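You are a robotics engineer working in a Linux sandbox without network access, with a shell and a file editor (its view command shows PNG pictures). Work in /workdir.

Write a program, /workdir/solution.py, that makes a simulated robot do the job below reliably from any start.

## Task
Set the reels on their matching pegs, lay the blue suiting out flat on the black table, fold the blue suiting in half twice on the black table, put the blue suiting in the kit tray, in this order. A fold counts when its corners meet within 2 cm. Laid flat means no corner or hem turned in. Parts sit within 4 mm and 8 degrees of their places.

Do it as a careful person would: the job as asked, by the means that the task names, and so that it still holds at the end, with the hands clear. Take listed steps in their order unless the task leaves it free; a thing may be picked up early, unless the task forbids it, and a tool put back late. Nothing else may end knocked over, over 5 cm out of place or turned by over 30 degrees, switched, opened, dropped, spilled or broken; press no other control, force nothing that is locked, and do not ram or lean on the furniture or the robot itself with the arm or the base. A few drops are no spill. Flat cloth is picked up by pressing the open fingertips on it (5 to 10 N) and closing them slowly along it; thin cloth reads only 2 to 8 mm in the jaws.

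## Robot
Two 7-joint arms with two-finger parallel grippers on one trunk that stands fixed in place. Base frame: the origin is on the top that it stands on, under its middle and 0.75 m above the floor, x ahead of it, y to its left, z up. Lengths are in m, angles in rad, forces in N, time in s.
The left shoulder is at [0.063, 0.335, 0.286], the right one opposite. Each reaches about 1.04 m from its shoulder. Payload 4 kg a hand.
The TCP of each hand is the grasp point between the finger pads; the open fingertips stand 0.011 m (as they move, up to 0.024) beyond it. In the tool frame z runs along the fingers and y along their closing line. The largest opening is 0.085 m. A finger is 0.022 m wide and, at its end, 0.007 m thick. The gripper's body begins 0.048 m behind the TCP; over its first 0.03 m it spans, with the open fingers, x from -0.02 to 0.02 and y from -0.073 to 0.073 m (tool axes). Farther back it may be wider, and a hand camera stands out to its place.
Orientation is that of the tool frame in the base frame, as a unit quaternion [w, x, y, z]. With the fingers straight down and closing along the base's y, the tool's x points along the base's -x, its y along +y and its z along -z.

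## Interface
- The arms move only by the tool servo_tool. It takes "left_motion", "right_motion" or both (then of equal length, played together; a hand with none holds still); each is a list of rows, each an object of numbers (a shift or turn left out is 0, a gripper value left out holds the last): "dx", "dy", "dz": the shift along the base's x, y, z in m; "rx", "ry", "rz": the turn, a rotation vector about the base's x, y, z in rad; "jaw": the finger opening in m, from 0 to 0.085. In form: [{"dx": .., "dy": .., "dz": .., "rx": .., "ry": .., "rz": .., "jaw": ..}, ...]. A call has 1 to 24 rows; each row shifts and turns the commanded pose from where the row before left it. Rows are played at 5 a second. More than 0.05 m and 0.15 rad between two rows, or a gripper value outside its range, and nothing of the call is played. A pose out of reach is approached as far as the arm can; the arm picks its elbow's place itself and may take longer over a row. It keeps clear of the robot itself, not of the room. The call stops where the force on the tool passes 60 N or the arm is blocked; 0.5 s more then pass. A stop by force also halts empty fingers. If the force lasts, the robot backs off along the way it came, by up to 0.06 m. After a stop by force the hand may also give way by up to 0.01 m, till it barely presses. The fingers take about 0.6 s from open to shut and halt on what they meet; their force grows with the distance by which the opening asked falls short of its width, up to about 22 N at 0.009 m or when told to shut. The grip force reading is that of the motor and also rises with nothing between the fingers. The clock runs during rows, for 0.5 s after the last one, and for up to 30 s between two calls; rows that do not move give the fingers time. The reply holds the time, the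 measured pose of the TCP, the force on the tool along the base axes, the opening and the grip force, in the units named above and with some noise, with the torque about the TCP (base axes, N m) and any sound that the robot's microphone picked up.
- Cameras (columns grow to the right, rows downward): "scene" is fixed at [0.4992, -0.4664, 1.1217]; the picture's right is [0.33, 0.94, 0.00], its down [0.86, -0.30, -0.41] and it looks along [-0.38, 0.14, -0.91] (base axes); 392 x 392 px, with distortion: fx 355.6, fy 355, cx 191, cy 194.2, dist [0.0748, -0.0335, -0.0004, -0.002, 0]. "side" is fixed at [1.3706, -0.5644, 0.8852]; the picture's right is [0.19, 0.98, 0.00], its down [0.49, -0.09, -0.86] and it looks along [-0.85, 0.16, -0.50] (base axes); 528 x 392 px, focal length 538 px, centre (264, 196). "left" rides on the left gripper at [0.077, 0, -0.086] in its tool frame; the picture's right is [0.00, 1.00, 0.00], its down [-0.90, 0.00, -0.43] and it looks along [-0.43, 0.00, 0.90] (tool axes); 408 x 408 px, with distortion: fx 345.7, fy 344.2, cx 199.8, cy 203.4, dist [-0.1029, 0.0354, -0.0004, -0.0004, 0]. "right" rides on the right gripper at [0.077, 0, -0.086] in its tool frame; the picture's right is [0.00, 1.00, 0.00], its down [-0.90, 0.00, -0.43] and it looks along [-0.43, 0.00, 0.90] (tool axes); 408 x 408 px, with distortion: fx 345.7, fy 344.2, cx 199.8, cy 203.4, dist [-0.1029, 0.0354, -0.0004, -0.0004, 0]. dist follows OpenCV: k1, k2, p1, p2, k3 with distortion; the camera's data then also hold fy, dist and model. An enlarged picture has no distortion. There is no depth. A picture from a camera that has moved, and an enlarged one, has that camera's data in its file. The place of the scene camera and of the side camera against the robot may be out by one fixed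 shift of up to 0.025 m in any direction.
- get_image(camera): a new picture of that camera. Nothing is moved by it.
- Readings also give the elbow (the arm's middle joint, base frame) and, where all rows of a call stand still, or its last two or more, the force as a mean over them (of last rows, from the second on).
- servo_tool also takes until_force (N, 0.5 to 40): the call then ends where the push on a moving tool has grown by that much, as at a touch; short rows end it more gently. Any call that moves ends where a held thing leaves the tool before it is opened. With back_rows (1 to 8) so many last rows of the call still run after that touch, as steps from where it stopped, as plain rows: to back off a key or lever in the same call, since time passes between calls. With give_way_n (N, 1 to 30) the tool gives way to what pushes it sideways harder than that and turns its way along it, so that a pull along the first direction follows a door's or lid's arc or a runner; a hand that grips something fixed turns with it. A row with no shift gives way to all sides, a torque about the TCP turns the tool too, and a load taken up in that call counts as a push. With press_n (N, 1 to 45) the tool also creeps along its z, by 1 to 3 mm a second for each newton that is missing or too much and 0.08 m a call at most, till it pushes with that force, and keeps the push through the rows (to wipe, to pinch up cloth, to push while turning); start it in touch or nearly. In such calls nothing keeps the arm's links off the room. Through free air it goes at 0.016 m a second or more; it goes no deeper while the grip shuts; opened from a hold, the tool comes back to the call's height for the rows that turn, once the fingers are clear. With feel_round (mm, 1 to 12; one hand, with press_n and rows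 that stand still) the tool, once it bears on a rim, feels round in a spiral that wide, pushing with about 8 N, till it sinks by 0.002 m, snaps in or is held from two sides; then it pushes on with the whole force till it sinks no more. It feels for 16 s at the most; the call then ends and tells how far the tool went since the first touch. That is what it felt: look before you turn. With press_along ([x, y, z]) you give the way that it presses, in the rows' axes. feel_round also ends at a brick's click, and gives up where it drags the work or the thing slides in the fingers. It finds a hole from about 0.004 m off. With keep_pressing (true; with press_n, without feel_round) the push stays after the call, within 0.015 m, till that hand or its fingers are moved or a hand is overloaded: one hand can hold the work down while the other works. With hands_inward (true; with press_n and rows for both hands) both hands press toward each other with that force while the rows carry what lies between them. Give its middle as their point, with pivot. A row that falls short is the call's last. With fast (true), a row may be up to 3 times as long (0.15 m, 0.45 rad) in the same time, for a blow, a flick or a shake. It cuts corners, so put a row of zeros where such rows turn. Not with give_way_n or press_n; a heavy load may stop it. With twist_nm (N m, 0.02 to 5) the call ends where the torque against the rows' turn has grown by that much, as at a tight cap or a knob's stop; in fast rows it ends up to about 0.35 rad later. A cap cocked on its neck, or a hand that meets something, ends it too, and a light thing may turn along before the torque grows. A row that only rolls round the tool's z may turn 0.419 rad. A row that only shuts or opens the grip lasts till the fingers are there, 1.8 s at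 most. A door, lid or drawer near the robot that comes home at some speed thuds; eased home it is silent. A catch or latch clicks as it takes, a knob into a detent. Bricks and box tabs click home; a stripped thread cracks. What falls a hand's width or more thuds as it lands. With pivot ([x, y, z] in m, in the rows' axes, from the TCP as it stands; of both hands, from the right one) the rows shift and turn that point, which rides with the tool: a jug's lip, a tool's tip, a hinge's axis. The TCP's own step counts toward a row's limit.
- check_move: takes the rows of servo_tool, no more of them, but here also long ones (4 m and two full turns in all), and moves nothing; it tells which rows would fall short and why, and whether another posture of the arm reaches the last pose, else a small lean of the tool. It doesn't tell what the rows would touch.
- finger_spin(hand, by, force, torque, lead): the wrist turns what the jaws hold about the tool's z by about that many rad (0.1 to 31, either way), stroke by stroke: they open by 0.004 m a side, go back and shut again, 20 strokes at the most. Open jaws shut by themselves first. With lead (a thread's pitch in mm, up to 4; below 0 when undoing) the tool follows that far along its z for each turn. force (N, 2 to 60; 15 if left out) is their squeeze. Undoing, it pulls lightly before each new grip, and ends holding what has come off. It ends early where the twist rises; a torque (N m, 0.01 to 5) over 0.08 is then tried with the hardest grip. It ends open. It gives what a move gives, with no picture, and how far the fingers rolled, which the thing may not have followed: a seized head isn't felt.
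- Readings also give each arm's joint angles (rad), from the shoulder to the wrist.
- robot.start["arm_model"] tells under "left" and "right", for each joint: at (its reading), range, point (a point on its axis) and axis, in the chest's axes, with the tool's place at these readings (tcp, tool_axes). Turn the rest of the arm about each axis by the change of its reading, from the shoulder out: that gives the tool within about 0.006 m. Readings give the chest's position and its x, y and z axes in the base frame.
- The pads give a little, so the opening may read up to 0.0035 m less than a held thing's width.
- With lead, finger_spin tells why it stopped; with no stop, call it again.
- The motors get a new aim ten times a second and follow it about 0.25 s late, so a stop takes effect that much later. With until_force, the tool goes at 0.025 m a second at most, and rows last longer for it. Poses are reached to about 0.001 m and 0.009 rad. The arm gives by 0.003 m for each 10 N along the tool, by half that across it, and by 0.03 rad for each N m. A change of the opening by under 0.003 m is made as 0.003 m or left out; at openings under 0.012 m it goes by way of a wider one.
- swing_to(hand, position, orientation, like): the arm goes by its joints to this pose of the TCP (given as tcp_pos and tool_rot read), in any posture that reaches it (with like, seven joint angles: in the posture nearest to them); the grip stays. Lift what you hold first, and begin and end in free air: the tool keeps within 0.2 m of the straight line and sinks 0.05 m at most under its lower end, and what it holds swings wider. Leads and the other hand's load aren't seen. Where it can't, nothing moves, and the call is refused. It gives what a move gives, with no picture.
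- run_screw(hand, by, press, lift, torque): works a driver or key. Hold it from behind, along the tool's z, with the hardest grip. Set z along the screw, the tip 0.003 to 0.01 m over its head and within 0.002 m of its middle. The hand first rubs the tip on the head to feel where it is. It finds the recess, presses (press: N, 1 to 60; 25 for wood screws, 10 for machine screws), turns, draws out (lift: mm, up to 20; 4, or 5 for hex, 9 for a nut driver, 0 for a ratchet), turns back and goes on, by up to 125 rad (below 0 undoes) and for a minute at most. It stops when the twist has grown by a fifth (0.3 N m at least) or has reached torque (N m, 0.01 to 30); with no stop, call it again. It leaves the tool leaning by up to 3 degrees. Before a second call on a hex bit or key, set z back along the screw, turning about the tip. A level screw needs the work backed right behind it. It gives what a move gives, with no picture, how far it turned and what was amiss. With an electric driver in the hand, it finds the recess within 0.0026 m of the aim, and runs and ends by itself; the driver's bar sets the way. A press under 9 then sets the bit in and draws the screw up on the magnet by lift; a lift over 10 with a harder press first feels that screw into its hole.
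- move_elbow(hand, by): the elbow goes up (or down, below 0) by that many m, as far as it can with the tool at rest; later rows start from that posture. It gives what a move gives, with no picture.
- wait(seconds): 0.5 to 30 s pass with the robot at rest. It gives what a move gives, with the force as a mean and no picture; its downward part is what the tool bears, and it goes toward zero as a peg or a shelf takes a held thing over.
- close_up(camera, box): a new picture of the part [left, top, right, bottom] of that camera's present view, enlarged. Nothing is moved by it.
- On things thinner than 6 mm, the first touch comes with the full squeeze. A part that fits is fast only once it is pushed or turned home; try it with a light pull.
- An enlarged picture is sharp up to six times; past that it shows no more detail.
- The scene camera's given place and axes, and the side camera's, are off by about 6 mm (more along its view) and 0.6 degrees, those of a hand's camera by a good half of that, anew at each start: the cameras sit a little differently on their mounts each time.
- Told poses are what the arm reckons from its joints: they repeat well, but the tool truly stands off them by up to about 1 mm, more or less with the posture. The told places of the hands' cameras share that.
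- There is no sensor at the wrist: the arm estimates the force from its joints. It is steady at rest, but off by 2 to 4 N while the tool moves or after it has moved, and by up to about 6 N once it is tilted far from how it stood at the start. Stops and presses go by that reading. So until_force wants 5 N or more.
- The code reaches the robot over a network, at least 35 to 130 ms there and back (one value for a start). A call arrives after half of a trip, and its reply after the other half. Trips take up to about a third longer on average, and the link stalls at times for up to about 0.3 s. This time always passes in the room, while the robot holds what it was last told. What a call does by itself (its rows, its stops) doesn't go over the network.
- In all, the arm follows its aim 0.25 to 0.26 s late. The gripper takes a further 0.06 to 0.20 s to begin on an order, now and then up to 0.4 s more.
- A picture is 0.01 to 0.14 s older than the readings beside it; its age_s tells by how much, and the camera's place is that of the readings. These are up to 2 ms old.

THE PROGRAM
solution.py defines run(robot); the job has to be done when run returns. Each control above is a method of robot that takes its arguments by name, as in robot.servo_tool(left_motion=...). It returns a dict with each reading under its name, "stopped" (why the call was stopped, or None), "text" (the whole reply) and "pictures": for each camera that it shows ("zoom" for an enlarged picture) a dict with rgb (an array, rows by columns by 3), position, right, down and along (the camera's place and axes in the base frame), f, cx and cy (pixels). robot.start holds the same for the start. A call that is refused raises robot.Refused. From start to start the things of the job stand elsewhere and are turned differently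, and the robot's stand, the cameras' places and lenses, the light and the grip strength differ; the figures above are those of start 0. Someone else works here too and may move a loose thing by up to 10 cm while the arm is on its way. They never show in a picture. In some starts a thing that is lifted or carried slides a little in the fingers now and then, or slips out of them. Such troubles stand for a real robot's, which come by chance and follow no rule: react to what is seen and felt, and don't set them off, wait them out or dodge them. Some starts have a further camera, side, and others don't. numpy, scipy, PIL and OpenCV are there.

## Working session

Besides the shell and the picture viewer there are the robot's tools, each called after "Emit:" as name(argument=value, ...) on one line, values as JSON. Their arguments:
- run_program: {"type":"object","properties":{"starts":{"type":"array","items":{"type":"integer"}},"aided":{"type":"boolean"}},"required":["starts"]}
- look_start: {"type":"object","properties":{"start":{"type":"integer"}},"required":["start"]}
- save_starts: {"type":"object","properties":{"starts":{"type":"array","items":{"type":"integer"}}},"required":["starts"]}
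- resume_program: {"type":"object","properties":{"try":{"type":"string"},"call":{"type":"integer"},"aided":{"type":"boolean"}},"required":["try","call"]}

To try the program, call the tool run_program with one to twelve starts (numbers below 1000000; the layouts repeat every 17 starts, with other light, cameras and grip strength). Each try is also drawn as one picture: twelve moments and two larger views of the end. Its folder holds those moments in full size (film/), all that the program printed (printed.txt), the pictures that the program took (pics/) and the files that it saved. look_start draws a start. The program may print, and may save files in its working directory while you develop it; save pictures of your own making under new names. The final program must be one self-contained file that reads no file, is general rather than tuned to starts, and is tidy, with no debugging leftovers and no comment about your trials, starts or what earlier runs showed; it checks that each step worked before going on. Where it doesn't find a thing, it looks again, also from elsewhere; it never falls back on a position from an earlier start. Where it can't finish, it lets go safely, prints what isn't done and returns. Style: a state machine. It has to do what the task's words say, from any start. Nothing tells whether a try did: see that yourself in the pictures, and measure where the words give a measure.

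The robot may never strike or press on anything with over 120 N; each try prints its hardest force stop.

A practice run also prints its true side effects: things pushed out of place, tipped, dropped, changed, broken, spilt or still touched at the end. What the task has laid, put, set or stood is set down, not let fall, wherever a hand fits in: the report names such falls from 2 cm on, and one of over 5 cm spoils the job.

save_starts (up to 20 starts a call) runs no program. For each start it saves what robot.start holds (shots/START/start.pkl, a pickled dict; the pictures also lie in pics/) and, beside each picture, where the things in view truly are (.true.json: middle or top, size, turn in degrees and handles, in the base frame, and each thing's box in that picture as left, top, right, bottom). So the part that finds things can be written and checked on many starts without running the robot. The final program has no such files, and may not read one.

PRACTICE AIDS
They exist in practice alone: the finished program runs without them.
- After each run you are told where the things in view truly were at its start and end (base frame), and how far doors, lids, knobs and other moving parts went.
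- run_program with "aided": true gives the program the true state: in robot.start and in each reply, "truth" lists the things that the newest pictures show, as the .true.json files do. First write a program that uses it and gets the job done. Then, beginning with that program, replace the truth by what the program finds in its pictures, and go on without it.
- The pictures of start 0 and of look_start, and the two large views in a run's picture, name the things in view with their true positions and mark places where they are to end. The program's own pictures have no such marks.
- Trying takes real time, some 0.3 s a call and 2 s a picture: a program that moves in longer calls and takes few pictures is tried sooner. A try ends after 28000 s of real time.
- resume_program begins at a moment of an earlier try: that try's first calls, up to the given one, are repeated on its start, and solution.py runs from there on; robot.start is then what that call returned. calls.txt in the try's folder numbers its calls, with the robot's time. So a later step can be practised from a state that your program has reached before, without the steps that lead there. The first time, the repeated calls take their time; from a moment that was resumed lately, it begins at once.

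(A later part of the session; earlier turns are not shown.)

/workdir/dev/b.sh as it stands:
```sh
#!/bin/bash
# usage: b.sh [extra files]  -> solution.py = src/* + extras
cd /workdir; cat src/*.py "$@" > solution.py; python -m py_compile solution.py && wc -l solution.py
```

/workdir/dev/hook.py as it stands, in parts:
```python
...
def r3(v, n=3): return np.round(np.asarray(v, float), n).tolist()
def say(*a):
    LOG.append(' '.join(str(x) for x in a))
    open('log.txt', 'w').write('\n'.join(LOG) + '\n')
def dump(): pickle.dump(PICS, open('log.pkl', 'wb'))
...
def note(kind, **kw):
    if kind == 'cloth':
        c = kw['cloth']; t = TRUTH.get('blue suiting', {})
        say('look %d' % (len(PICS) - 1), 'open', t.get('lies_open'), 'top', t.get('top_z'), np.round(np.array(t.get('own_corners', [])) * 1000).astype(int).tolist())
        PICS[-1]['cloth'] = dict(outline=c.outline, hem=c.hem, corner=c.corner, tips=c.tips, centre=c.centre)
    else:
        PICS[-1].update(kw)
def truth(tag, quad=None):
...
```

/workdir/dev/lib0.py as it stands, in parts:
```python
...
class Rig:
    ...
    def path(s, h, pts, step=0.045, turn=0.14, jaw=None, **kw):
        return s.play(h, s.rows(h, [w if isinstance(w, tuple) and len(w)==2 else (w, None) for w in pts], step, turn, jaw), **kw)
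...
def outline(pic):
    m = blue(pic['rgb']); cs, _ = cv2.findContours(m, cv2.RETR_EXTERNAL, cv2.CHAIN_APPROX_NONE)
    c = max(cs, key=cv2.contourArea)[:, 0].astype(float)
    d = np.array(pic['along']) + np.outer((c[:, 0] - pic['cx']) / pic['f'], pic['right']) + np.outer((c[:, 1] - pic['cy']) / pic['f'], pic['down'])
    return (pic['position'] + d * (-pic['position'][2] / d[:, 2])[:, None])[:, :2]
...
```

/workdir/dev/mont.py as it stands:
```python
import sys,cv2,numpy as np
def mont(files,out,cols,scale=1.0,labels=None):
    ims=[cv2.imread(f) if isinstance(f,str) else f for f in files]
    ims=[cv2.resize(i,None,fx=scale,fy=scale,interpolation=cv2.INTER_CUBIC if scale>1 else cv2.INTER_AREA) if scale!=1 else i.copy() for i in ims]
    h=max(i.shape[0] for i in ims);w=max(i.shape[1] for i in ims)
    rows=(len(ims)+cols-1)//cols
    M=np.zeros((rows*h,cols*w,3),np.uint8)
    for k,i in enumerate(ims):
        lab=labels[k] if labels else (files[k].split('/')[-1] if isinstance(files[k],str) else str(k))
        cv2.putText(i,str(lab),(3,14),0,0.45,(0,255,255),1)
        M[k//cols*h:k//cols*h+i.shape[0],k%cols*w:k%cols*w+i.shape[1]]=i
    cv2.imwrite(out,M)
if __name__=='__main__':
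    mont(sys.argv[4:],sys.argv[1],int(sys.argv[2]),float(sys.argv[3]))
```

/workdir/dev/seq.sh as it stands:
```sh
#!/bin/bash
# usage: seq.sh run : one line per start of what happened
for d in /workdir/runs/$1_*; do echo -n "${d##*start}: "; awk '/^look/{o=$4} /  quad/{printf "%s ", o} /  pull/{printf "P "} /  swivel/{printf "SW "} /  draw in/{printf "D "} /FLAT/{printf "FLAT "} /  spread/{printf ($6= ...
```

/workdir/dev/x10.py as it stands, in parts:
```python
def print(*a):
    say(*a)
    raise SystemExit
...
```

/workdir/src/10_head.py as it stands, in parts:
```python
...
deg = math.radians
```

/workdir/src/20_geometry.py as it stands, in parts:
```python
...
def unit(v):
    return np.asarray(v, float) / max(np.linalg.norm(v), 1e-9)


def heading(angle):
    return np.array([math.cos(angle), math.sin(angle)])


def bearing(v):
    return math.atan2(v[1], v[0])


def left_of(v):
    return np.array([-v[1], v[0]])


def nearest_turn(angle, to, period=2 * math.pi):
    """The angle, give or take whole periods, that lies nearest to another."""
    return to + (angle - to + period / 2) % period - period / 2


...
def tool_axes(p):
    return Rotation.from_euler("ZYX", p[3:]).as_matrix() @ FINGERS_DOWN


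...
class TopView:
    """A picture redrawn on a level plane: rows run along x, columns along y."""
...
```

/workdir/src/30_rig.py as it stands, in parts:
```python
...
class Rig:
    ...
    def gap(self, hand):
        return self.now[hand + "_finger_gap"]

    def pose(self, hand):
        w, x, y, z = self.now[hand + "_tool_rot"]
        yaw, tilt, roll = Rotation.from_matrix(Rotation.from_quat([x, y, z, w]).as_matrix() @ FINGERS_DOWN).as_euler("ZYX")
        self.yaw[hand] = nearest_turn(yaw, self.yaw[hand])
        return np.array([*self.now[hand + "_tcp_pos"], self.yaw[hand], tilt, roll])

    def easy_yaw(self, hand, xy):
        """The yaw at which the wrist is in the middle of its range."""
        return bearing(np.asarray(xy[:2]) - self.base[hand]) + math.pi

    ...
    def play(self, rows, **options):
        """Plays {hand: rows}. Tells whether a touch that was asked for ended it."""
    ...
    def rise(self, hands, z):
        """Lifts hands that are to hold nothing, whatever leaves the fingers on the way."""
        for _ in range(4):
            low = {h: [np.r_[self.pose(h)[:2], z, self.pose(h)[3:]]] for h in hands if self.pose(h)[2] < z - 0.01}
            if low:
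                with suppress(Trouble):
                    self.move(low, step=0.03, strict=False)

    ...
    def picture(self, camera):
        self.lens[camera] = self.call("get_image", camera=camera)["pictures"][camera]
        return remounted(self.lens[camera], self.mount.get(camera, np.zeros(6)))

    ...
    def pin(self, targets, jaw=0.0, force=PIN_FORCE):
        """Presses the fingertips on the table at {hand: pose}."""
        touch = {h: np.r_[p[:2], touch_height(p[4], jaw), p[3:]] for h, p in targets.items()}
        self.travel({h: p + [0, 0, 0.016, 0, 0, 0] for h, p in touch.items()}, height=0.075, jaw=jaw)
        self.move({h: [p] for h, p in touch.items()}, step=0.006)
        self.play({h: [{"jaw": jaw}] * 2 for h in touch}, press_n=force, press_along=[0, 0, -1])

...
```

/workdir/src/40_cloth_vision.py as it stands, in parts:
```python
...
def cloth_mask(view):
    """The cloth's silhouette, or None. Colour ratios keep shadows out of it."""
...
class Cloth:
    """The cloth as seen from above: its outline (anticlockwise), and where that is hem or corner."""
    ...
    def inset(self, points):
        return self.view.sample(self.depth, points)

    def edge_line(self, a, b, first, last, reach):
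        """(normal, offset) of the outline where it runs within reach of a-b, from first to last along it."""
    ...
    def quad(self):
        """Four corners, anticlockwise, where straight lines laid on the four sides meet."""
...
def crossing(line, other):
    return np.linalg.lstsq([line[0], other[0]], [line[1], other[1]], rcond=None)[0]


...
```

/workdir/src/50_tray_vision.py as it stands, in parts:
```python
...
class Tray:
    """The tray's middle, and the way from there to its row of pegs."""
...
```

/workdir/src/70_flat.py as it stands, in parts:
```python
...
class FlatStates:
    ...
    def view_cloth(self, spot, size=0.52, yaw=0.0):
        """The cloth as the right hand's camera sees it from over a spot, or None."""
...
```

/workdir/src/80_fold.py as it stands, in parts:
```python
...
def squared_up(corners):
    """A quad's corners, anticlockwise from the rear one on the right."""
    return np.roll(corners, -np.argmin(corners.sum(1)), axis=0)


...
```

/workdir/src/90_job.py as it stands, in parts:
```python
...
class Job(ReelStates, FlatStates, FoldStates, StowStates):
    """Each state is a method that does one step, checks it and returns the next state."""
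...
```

```bash
cd /workdir; ls dev runs | head -150
```

```text
dev:
ap.py
b.sh
chain.py
clr.py
e1.py
e10.py
e11.py
e12.py
e13.py
e14.py
e15.py
e16.py
e17.py
e18.py
e19.py
e2.py
e3.py
e4.py
e5.py
e6.py
e7.py
e8.py
e9.py
ears.py
eg.py
fl.py
hook.py
ik.py
ik2.py
ik3.py
js.py
last.sh
lib0.py
m.py
mesh1.py
mesh2.py
mont.py
mount.py
oh.py
old_fold.py
points.py
rk.py
rl.py
seq.sh
snaps.py
sub.py
t1.py
t2.py
tc.py
te.py
tq.py
tt.py
tv.py
tz.py
vr.py
vz.py
x1.py
x10.py
x11.py
x12.py
x13.py
x14.py
x15.py
x16.py
x17.py
x18.py
x19.py
x2.py
x20.py
x3.py
x4.py
x5.py
x6.py
x7.py
x8.py
x9.py

runs:
002_start2
003_start0
004_start0
005_start0
005_start1
005_start2
005_start3
006_start0
006_start2
006_start4
006_start9
008_start0
008_start17
008_start2
008_start4
008_start9
009_start0
010_start0
011_start0
012_start0
013_start0
014_start0
015_start0
016_start0
017_start1
017_start10
017_start14
017_start2
017_start3
017_start4
017_start5
017_start7
017_start8
017_start9
018_start0
019_start0
020_start0
021_start0
022_start0
024_start0
024_start2
024_start7
025_start1
025_start10
025_start11
025_start13
025_start16
025_start2
025_start6
025_start8
026_start203
026_start204
026_start206
026_start210
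026_start211
026_start212
026_start215
026_start217
027_start0
028_start0
029_start0
030_start0
030_start1
030_start2
030_start3
030_start4
030_start5
030_start7
030_start8
031_start10
031_start13
```

```bash
cd /workdir && cp -r src src_bak_059 && cat dev/ears.py; cat dev/js.py; bash dev/seq.sh 059; python dev/points.py 059 look 2>/dev/null | head -5; cat dev/points.py
```

```text
import sys,pickle,glob,re
sys.path.insert(0,'/workdir/dev')
from mont import mont
exec(''.join(open(f).read() for f in sorted(glob.glob('/workdir/src/*.py'))))
ims=[];lab=[]
for run in sys.argv[1:]:
  for r in sorted(glob.glob('/workdir/runs/'+run+'*')):
    L=pickle.load(open(r+'/log.pkl','rb')); T=open(r+'/log.txt').read().split('\n')
    for i,l in enumerate(T):
        if l.startswith('  quad') and not T[i+1].startswith('  draw'):
            nx=[m for m in T[:i] if m.startswith('look')][-1]; k=int(nx.split()[1])
            if float(nx.split()[3])<0.87: continue
            e=L[k]; v=TopView(e['pic'],e['cloth']['centre'],0.5); c=Cloth(v,cloth_mask(v)); Q=squared_up(c.quad())
            C=np.array(eval(nx[nx.index('[['):]))
            for j,q in enumerate(Q):
                m=-c.inset([q])[0]
                if m>0.0075 and q[0]<0.385:
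                    t=C[np.argmin(np.linalg.norm(C[:,:2]-q*1000,axis=1))]
                    w=TopView(e['pic'],q+0.025*unit(c.centre-q),0.09,0.002,0.0006)
                    im=np.ascontiguousarray((255*(np.clip(w.rgb/np.percentile(w.rgb,99),0,1))**0.8).astype(np.uint8)[...,::-1])
                    cv2.drawMarker(im,tuple(int(a) for a in ((t[:2]/1000-w.origin)/w.step)[::-1]),(255,0,255),cv2.MARKER_CROSS,5,1)
                    ims.append(im); lab.append('%s.%d %s %d z%d'%(r.split('start')[-1],k,['RR','FR','FL','RL'][j],m*1000,t[2]))
mont(ims,'/workdir/view/a.png',10,1.0,lab)
# usage: js.py cols scale run starts : the looks on which judge_spread decided
import sys,pickle,glob,re
sys.path.insert(0,'/workdir/dev')
from tc import *
ims=[];lab=[];cols=int(sys.argv[1])
for s in sys.argv[4].split(','):
    r='/workdir/runs/%s_start%s'%(sys.argv[3],s)
    L=pickle.load(open(r+'/log.pkl','rb')); T=open(r+'/log.txt').read().split('\n')
    for i,l in enumerate(T):
        if l.startswith('  quad'):
            nx=[m for m in T[:i] if m.startswith('look')][-1]; k=int(nx.split()[1])
            if float(nx.split()[3])<0.38 and k<19: continue
            act=T[i+1].split()[0]+(' W' if 'True' in T[i+1] else '')
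            ims.append(draw(L[k],size=0.44)); lab.append('%s.%d %s %s'%(s,k,nx.split()[3],act))
    while len(ims)%cols and not os.environ.get('PACK'): ims.append(np.zeros((8,8,3),np.uint8)); lab.append('')
mont(ims,'/workdir/view/a.png',cols,float(sys.argv[2]),lab)
539: 0.28 P 0.67 s D D 0.74 W 0.98 FLAT R [0 -6 2] L [3 -6 1] pk9 pk13 P 0.34 <spread: stopped in row 12 (left hand): the h> 0.18 P 0.31 s <spread: the left and right hand fell short o> 0.5 s D D 0.77 SW 0.74 W t=696.3
540: 0.28 P 0.5 s D D 0.96 SW 0.89 W 0.99 FLAT R [2 4 1] L [3 5 0] pk17 pk18 t=468.3
541: 0.28 P 0.83 W D D 0.95 s D 0.97 W D 0.99 <spread: stopped in row 17 (right hand): the > 0.26 P 0.24 s <draw_back: too little of the suiting lies on> 0.2 P 0.36 W 0.97 s D 0.99 W D 0.99 s 0.98 FLAT t=683.8
542: <stand_reel_up: a reel is missing 10.9> 0.32 P D D 0.85 W 1.0 FLAT R [-1 -5 1] L [-2 -1 1] pk5 pk7 t=433.6
543: 0.35 P 0.58 <spread: stopped in row 2 (right hand): the h> 0.57 <spread: stopped in row 19 (left hand): the h> 0.21 P 0.44 s D 0.75 SW 0.73 W D 0.95 W D 0.94 W 0.93 SW 0.79 W D 0.99 s 0.99 FLAT <take_hem: the jaws missed the hem 578.2> D D 1.0 FLAT t=692.7
544: 0.33 P 0.53 s D 0.88 W D 0.98 s 0.98 FLAT <take_hem: the left and right hand fell short> D 1.0 FLAT R [0 -2 1] L [2 -1 0] <take_hem: the right hand fell short of its p> D <turn_strip: the right hand fell short of its> <turn_strip: the right hand fell short of its> <take_hem: the left hand fell short of its po> D <draw_in: the suiting's rear side is out of r> D <draw_in: the suiting's rear side is out of r> D <draw_in: the suiting's rear side is out of r> D <draw_in: the suiting's rear side is out of r> D <draw_in: the suiting's rear side is out of r> D <draw_in: the suiting's rear side is out of r> D <draw_in: the suiting's rear side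 is out of r> D <draw_in: the suiting's rear side is out of r> t=596.7
545: 0.28 P 0.44 s 0.99 FLAT R [0 1 1] L [6 -1 0] pk7 pk10 t=405.2
546: 0.32 P 0.68 s 0.88 W 0.89 s 0.98 W D 0.98 s 0.99 W 0.9 s 1.0 SW 0.98 s <spread: stopped in row 1 (left hand): the he> 0.19 P 0.37 s 0.47 s D 0.61 SW 0.59 W t=689.7
547: 0.29 P 0.59 W 0.99 FLAT R [-3 -8 1] L [1 -4 1] pk5 pk7 t=387.0
548: 0.37 P 0.62 s D 0.91 W 0.98 FLAT R [-6 -5 1] L [1 -10 1] pk9 pk13 t=438.0
549: 0.29 P D 0.76 s D 0.84 SW 0.76 W D 0.95 s 1.0 FLAT R [-1 -2 7] L [3 -6 1] pk14 pk14 t=542.0
550: 0.33 P 0.74 s <draw_back: the right hand fell short of its > 0.21 P 0.48 s D 0.99 SW 0.85 s D 0.98 W D 0.99 <spread: stopped in row 20 (right hand): the > 0.22 P 0.46 s D D 0.79 s D D 0.97 W D 0.98 s t=696.6
059_start539 [(15, 64, '90.1', 'close_up'), (16, 75, '114.4', 'close_up'), (17, 87, '143.5', 'close_up'), (18, 97, '159.9', 'close_up'), (19, 104, '170.6', 'close_up'), (20, 111, '181.2', 'close_up'), (21, 122, '208.9', 'close_up'), (22, 132, '227.6', 'close_up'), (22, 132, '227.6', 'close_up'), (28, 160, '292.0', 'close_up'), (29, 167, '307.3', 'close_up'), (29, 167, '307.3', 'close_up'), (34, 192, '363.7', 'close_up'), (39, 218, '427.2', 'close_up'), (40, 243, '464.9', 'close_up'), (41, 256, '497.4', 'close_up'), (42, 267, '525.2', 'close_up'), (44, 286, '567.6', 'close_up'), (45, 298, '594.5', 'close_up'), (46, 308, '612.7', 'close_up'), (47, 315, '623.8', 'close_up'), (48, 322, '634.8', 'close_up'), (49, 330, '652.7', 'close_up'), (50, 342, '678.8', 'close_up')]
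059_start540 [(16, 66, '94.4', 'close_up'), (17, 77, '119.4', 'close_up'), (18, 89, '148.8', 'close_up'), (19, 99, '166.6', 'close_up'), (20, 106, '177.4', 'close_up'), (21, 113, '188.2', 'close_up'), (22, 120, '203.5', 'close_up'), (23, 131, '229.3', 'close_up'), (24, 141, '246.9', 'close_up'), (24, 141, '246.9', 'close_up'), (30, 169, '310.2', 'close_up'), (31, 176, '325.6', 'close_up'), (31, 176, '325.6', 'close_up'), (36, 201, '381.1', 'close_up'), (41, 227, '443.5', 'close_up')]
059_start541 [(15, 63, '90.5', 'close_up'), (16, 74, '115.4', 'close_up'), (17, 89, '150.0', 'close_up'), (18, 99, '167.5', 'close_up'), (19, 106, '179.6', 'close_up'), (20, 113, '190.5', 'close_up'), (21, 125, '217.6', 'close_up'), (22, 135, '236.6', 'close_up'), (23, 142, '247.0', 'close_up'), (24, 153, '272.4', 'close_up'), (25, 163, '291.4', 'close_up'), (26, 170, '302.0', 'close_up'), (27, 183, '332.4', 'close_up'), (28, 193, '358.5', 'close_up'), (30, 212, '403.0', 'close_up'), (31, 223, '431.5', 'close_up'), (32, 234, '458.0', 'close_up'), (33, 244, '476.8', 'close_up'), (34, 256, '505.2', 'close_up'), (35, 266, '522.9', 'close_up'), (36, 273, '534.5', 'close_up'), (37, 284, '561.3', 'close_up'), (38, 294, '579.8', 'close_up'), (39, 301, '590.4', 'close_up'), (40, 317, '626.1', 'close_up'), (41, 328, '647.6', 'close_up')]
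059_start542 [(18, 68, '107.3', 'close_up'), (19, 79, '133.3', 'close_up'), (20, 87, '144.8', 'close_up'), (21, 94, '155.6', 'close_up'), (22, 105, '183.7', 'close_up'), (23, 116, '202.6', 'close_up'), (23, 116, '202.6', 'close_up'), (23, 116, '202.6', 'close_up'), (31, 150, '274.4', 'close_up'), (32, 157, '290.1', 'close_up'), (32, 157, '290.1', 'close_up'), (37, 182, '345.0', 'close_up'), (42, 208, '408.4', 'close_up')]
059_start543 [(16, 66, '94.7', 'close_up'), (17, 77, '119.3', 'close_up'), (18, 87, '136.6', 'close_up'), (19, 100, '170.6', 'close_up'), (20, 112, '199.4', 'close_up'), (21, 124, '227.3', 'close_up'), (22, 134, '245.2', 'close_up'), (23, 141, '256.3', 'close_up'), (24, 148, '272.9', 'close_up'), (25, 159, '297.8', 'close_up'), (26, 170, '316.9', 'close_up'), (27, 177, '327.1', 'close_up'), (28, 188, '352.1', 'close_up'), (29, 199, '370.6', 'close_up'), (30, 206, '380.9', 'close_up'), (31, 217, '405.8', 'close_up'), (32, 227, '422.4', 'close_up'), (33, 235, '440.6', 'close_up'), (34, 246, '464.9', 'close_up'), (35, 256, '481.4', 'close_up'), (36, 263, '492.0', 'close_up'), (37, 279, '525.4', 'close_up'), (38, 290, '546.1', 'close_up'), (50, 339, '626.5', 'close_up'), (51, 346, '637.3', 'close_up'), (52, 353, '648.3', 'close_up')]
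# usage: points.py run pattern : call numbers of the looks that precede lines matching pattern
import sys,glob,pickle,re
for r in sorted(glob.glob('/workdir/runs/%s*'%sys.argv[1])):
    L=pickle.load(open(r+'/log.pkl','rb')); calls=[l.split() for l in open(r+'/calls.txt')]
    k=None; out=[]
    for l in open(r+'/log.txt'):
        if l.startswith('look'): k=int(l.split()[1])
        if re.search(sys.argv[2],l): n=L[k]['n']; out.append((k,n,calls[n-1][1],calls[n-1][3]))
    if out: print(r.split('/')[-1],out)
```

```bash
cd /workdir && python dev/ears.py 059 2>&1 | tail -70; nproc; free -g
```

```text
2
               total        used        free      shared  buff/cache   available
Mem:               3           0           2           0           0           3
Swap:              0           0           0
```

View /workdir/view/a.png

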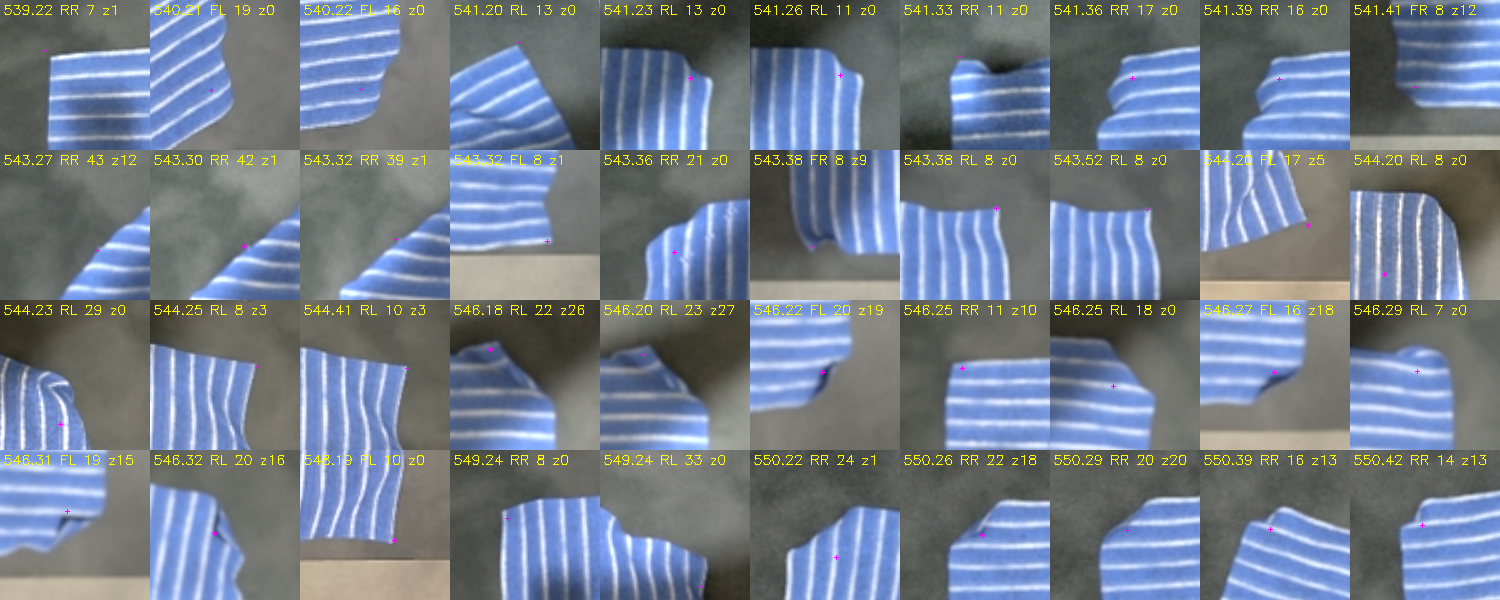

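```bash
cd /workdir && cat > dev/x21.py <<'EOF'
def ear_look(job, tag):
    cloth = job.view_cloth(job.cloth_at, 0.5)
    Q = squared_up(cloth.quad())
    note('cloth', cloth=cloth)
    say('  quad', tag, 'missing', r3([-cloth.inset([q])[0] for q in Q]), job.rig.now['time'])
    return cloth, Q
def run(robot):
    job = Job(robot); rig = job.rig; job.table.fronts = [0.3796] * 3; job.cloth_at = np.array([0.22, -0.58]); job.tray = Tray([0.22, -0.07], deg(90))
    try:
        cloth, Q = ear_look(job, 'start')
        k = int(np.argmin([cloth.inset([q])[0] for q in Q]))
        for roll in (5, 2):
            out = unit(Q[k] - cloth.centre)
            depth = -cloth.inset([Q[k]])[0]
            spot = Q[k] - (depth + 0.028) * out
            yaw = nearest_turn(bearing(out) + math.pi / 2, rig.easy_yaw('right', spot), math.pi)
            side = np.sign(left_of(heading(yaw)) @ out)
            p = pose(spot, 0, yaw, 0, side * deg(roll))
            say('yaw', np.degrees(yaw), 'side', side, 'tool z', r3(tool_axes(p)[:, 2]), 'out', r3(out), 'depth', depth)
            rig.pin({'right': p}, 0.0, 6.0)
            truth('pinned')
            W = depth + 0.028
            n = 8
            for half in (0, 1):
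                rows = [{'dx': float(out[0] * W / 2 / n), 'dy': float(out[1] * W / 2 / n), 'jaw': float(W * (j + 1) / n)} for j in range(half * 4, half * 4 + 4)]
                rig.play({'right': rows}, press_n=6, press_along=[0, 0, -1])
                truth('swept'); say(rig.gap('right'), r3(rig.pose('right')), rig.now['right_ft_force'])
            rig.picture('right')
            rig.rise(['right'], 0.08)
            truth('risen')
            cloth, Q = ear_look(job, 'after')
    except Trouble as t: say('trouble', t)
    finally: dump()
EOF
bash dev/b.sh dev/hook.py dev/x21.py; grep -n "^14[0-3] " runs/059_start546/calls.txt; python dev/points.py 059_start546 "  quad"
```

```text
1633 solution.py
140:140 249.3 s servo_tool
141:141 251.9 s servo_tool
142:142 251.9 s close_up
143:143 252.3 s check_move
059_start546 [(15, 64, '89.8', 'close_up'), (16, 75, '113.9', 'close_up'), (18, 97, '160.4', 'close_up'), (20, 119, '204.8', 'close_up'), (22, 142, '251.9', 'close_up'), (25, 175, '312.8', 'close_up'), (27, 197, '359.0', 'close_up'), (29, 219, '404.6', 'close_up'), (31, 241, '452.1', 'close_up'), (32, 249, '470.4', 'close_up'), (33, 263, '504.5', 'close_up'), (34, 273, '526.3', 'close_up'), (36, 295, '570.3', 'close_up'), (39, 326, '631.6', 'close_up'), (40, 334, '649.0', 'close_up')]
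```

Emit:
resume_program(try="059_start546", call=142, aided=true)

```text
start 546: the program ran to its end; ended at 290 s after 23 calls; force stops 0; side effects: none; picture: runs/060_start546/film.png
truly, at the start (base frame, m): kit tray middle [0.221, -0.154, 0.02], turned 89.0 degrees; cream thread reel middle [0.292, -0.105, 0.031], turned 89.0 degrees; teal thread reel middle [0.283, -0.21, 0.031], turned 89.0 degrees; orange thread reel middle [0.201, -0.196, 0.031], turned 89.0 degrees; purple thread reel middle [0.21, -0.098, 0.031], turned 89.0 degrees; blue suiting middle [0.09, -0.758, 0.013], its own corners [[0.029, -0.821, 0.004], [0.01, -0.695, 0.014], [0.05, -0.722, 0.02], [0.215, -0.829, 0.0]], 32% lying open; black table top [-0.057, -0.128, 0.0], turned 90.0 degrees; kit tray top [0.252, -0.155, 0.005], turned 89.0 degrees
truly, at the end (base frame, m): kit tray middle [0.221, -0.155, 0.02], turned 89.0 degrees; cream thread reel middle [0.109, -0.237, 0.031], turned 83.0 degrees; teal thread reel middle [0.108, -0.181, 0.031], turned 89.0 degrees; orange thread reel middle [0.109, -0.125, 0.031], turned 90.0 degrees; purple thread reel middle [0.11, -0.071, 0.031], turned 89.0 degrees; blue suiting middle [0.204, -0.598, 0.001], its own corners [[0.359, -0.731, 0.0], [0.069, -0.751, 0.0], [0.051, -0.46, 0.0], [0.341, -0.448, 0.01]], 99% lying open; black table top [-0.057, -0.128, 0.0], turned 90.0 degrees; kit tray top [0.252, -0.155, 0.005], turned 89.0 degrees
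```

```bash
cd /workdir && cat runs/060_start546/log.txt; cat > dev/ev.py <<'EOF'
# usage: ev.py run : all four corners at each cloth look, plus other pictures
import sys,pickle,glob,re
sys.path.insert(0,'/workdir/dev')
from mont import mont
exec(''.join(open(f).read() for f in sorted(glob.glob('/workdir/src/*.py'))))
ims=[];lab=[]
for r in sorted(glob.glob('/workdir/runs/'+sys.argv[1]+'*')):
    L=pickle.load(open(r+'/log.pkl','rb'))
    for k,e in enumerate(L):
        if 'cloth' not in e:
            if len(sys.argv)>2: ims.append(cv2.resize(np.ascontiguousarray(e['pic']['rgb'][...,::-1]),(300,300),interpolation=cv2.INTER_AREA)); lab.append(str(k))
            continue
        v=TopView(e['pic'],e['cloth']['centre'],0.42,0.002,0.0014)
        im=np.ascontiguousarray((255*(np.clip(v.rgb/np.percentile(v.rgb,99),0,1))**0.8).astype(np.uint8)[...,::-1])
        ims.append(im); lab.append(str(k))
mont(ims,'/workdir/view/a.png',5,1.0,lab)
EOF
python dev/ev.py 060 1
```

```text
look 1 open 0.98 top 0.019 [[359, -731, 0], [69, -751, 0], [51, -460, 0], [327, -465, 19]]
  quad start missing [0.006, 0.002, 0.022, 0.008] 253.5
yaw 137.96328659269295 side -1.0 tool z [0.058, 0.065, -0.996] out [0.67, 0.743] depth 0.02165844220109748
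   T pinned [[359, -731, 0], [69, -751, 0], [51, -460, 0], [328, -464, 19]] open 0.98 top 0.019 
   T swept [[359, -731, 0], [69, -751, 0], [51, -460, 0], [342, -449, 8]] open 0.99 top 0.008 
0.0252 [0.32, -0.474, 0.026, 2.413, 0.004, -0.079] [-3.1, -2.1, 5.4]
   T swept [[359, -731, 0], [69, -751, 0], [51, -460, 0], [340, -452, 16]] open 0.99 top 0.016 
0.05 [0.328, -0.465, 0.024, 2.407, 0.001, -0.075] [-2.3, 0.4, 4.3]
   T risen [[359, -731, 0], [69, -751, 0], [51, -460, 0], [339, -451, 16]] open 0.99 top 0.016 
look 3 open 0.99 top 0.016 [[359, -731, 0], [69, -751, 0], [51, -460, 0], [339, -451, 16]]
  quad after missing [0.006, 0.003, 0.004, 0.009] 271.7
yaw 138.10007159166187 side -1.0 tool z [0.023, 0.026, -0.999] out [0.668, 0.744] depth 0.003924695371648556
   T pinned [[359, -731, 0], [69, -751, 0], [51, -460, 0], [338, -451, 16]] open 0.99 top 0.016 
   T swept [[359, -731, 0], [69, -751, 0], [51, -460, 0], [343, -448, 0]] open 0.99 top 0.008 
0.016 [0.327, -0.464, 0.026, 2.409, 0.004, -0.034] [-1.3, -1.3, 6.3]
   T swept [[359, -731, 0], [69, -751, 0], [51, -460, 0], [340, -449, 11]] open 0.99 top 0.011 
0.032 [0.333, -0.458, 0.025, 2.411, 0.004, -0.029] [-2.1, -3.3, 6.0]
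   T risen [[359, -731, 0], [69, -751, 0], [51, -460, 0], [341, -448, 10]] open 0.99 top 0.01 
look 5 open 0.99 top 0.01 [[359, -731, 0], [69, -751, 0], [51, -460, 0], [341, -448, 10]]
  quad after missing [0.008, 0.003, 0.001, 0.004] 290.2
```

View /workdir/view/a.png

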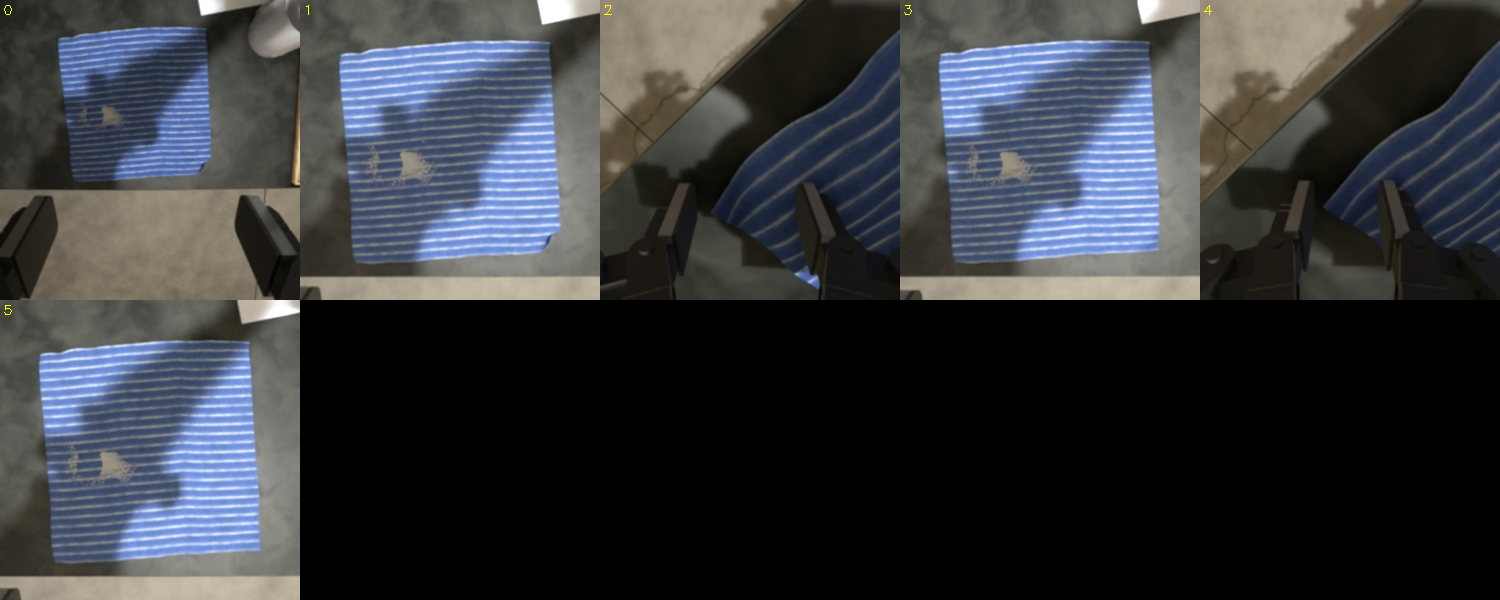

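```bash
cd /workdir && cat > dev/ears2.py <<'EOF'
import sys,pickle,glob,re
sys.path.insert(0,'/workdir/dev')
from mont import mont
exec(''.join(open(f).read() for f in sorted(glob.glob('/workdir/src/*.py'))))
out=[]
for run in sys.argv[1:]:
  for r in sorted(glob.glob('/workdir/runs/'+run+'*')):
    L=pickle.load(open(r+'/log.pkl','rb')); T=open(r+'/log.txt').read().split('\n')
    for i,l in enumerate(T):
        if l.startswith('  quad') and not T[i+1].startswith('  draw'):
            nx=[m for m in T[:i] if m.startswith('look')][-1]; k=int(nx.split()[1])
            if float(nx.split()[3])<0.9: continue
            e=L[k]; v=TopView(e['pic'],e['cloth']['centre'],0.5); c=Cloth(v,cloth_mask(v)); Q=squared_up(c.quad())
            C=np.array(eval(nx[nx.index('[['):]))
            loc=np.array([crossing(*(c.edge_line(q, Q[(j + side) % 4], 0.012, 0.065, 0.012) for side in (-1, 1))) for j, q in enumerate(Q)])
            for j,q in enumerate(Q):
                if q[0]>0.385: continue
                m=-c.inset([q])[0]; ml=-c.inset([loc[j]])[0]
                d=unit(q-c.centre); tip=c.outline[np.argmax(c.outline@d)]
                # width of the cloth 10 mm behind its tip along the diagonal
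                s=(c.outline-tip)@d; w=np.ptp((c.outline[(s>-0.010)])@left_of(d))
                t=C[np.argmin(np.linalg.norm(C[:,:2]-q*1000,axis=1))]
                wv=TopView(e['pic'],q+0.025*unit(c.centre-q),0.09,0.002,0.00075)
                im=np.ascontiguousarray((255*(np.clip(wv.rgb/np.percentile(wv.rgb,99),0,1))**0.8).astype(np.uint8)[...,::-1])
                cv2.drawMarker(im,tuple(int(a) for a in ((t[:2]/1000-wv.origin)/wv.step)[::-1]),(255,0,255),cv2.MARKER_CROSS,5,1)
                out.append((w,m,ml,t[2],im,'%s.%d'%(r.split('start')[-1],k)))
pickle.dump(out,open('/tmp/ears2.pkl','wb'))
out.sort(key=lambda o:-o[0])
print(len(out)); print([int(o[0]*1000) for o in out])
sel=[o for o in out if o[0]>0.0245 or o[1]>0.008][:84]
mont([o[4] for o in sel],'/workdir/view/a.png',12,1.0,['w%d g%d l%d z%d'%(o[0]*1000,o[1]*1000,o[2]*1000,o[3]) for o in sel])
EOF
python dev/ears2.py 055 059
```

```text
227
[103, 102, 94, 63, 60, 59, 59, 59, 57, 56, 56, 54, 54, 52, 51, 45, 43, 41, 41, 40, 40, 40, 39, 38, 37, 36, 36, 35, 34, 34, 34, 32, 32, 32, 30, 30, 29, 29, 28, 27, 27, 27, 27, 27, 27, 27, 27, 27, 27, 27, 27, 26, 26, 26, 26, 26, 26, 26, 26, 26, 26, 25, 25, 25, 25, 25, 25, 25, 25, 25, 25, 25, 25, 25, 25, 24, 24, 24, 24, 24, 24, 24, 24, 24, 24, 24, 24, 24, 24, 24, 24, 24, 24, 24, 24, 24, 24, 24, 24, 24, 24, 24, 24, 24, 23, 23, 23, 23, 23, 23, 23, 23, 23, 23, 23, 23, 23, 23, 23, 23, 22, 22, 22, 22, 22, 22, 22, 22, 22, 22, 22, 22, 22, 22, 22, 22, 22, 22, 22, 22, 22, 22, 22, 22, 22, 22, 22, 22, 22, 22, 22, 22, 22, 22, 22, 22, 22, 22, 22, 22, 22, 22, 21, 21, 21, 21, 21, 21, 21, 21, 21, 21, 21, 21, 21, 21, 21, 21, 21, 21, 21, 21, 21, 21, 21, 21, 20, 20, 20, 20, 20, 20, 20, 20, 20, 20, 20, 20, 20, 20, 20, 20, 20, 19, 19, 19, 19, 19, 19, 19, 19, 19, 19, 19, 19, 19, 19, 19, 19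, 19, 19, 19, 19, 18, 18, 17, 17]
```

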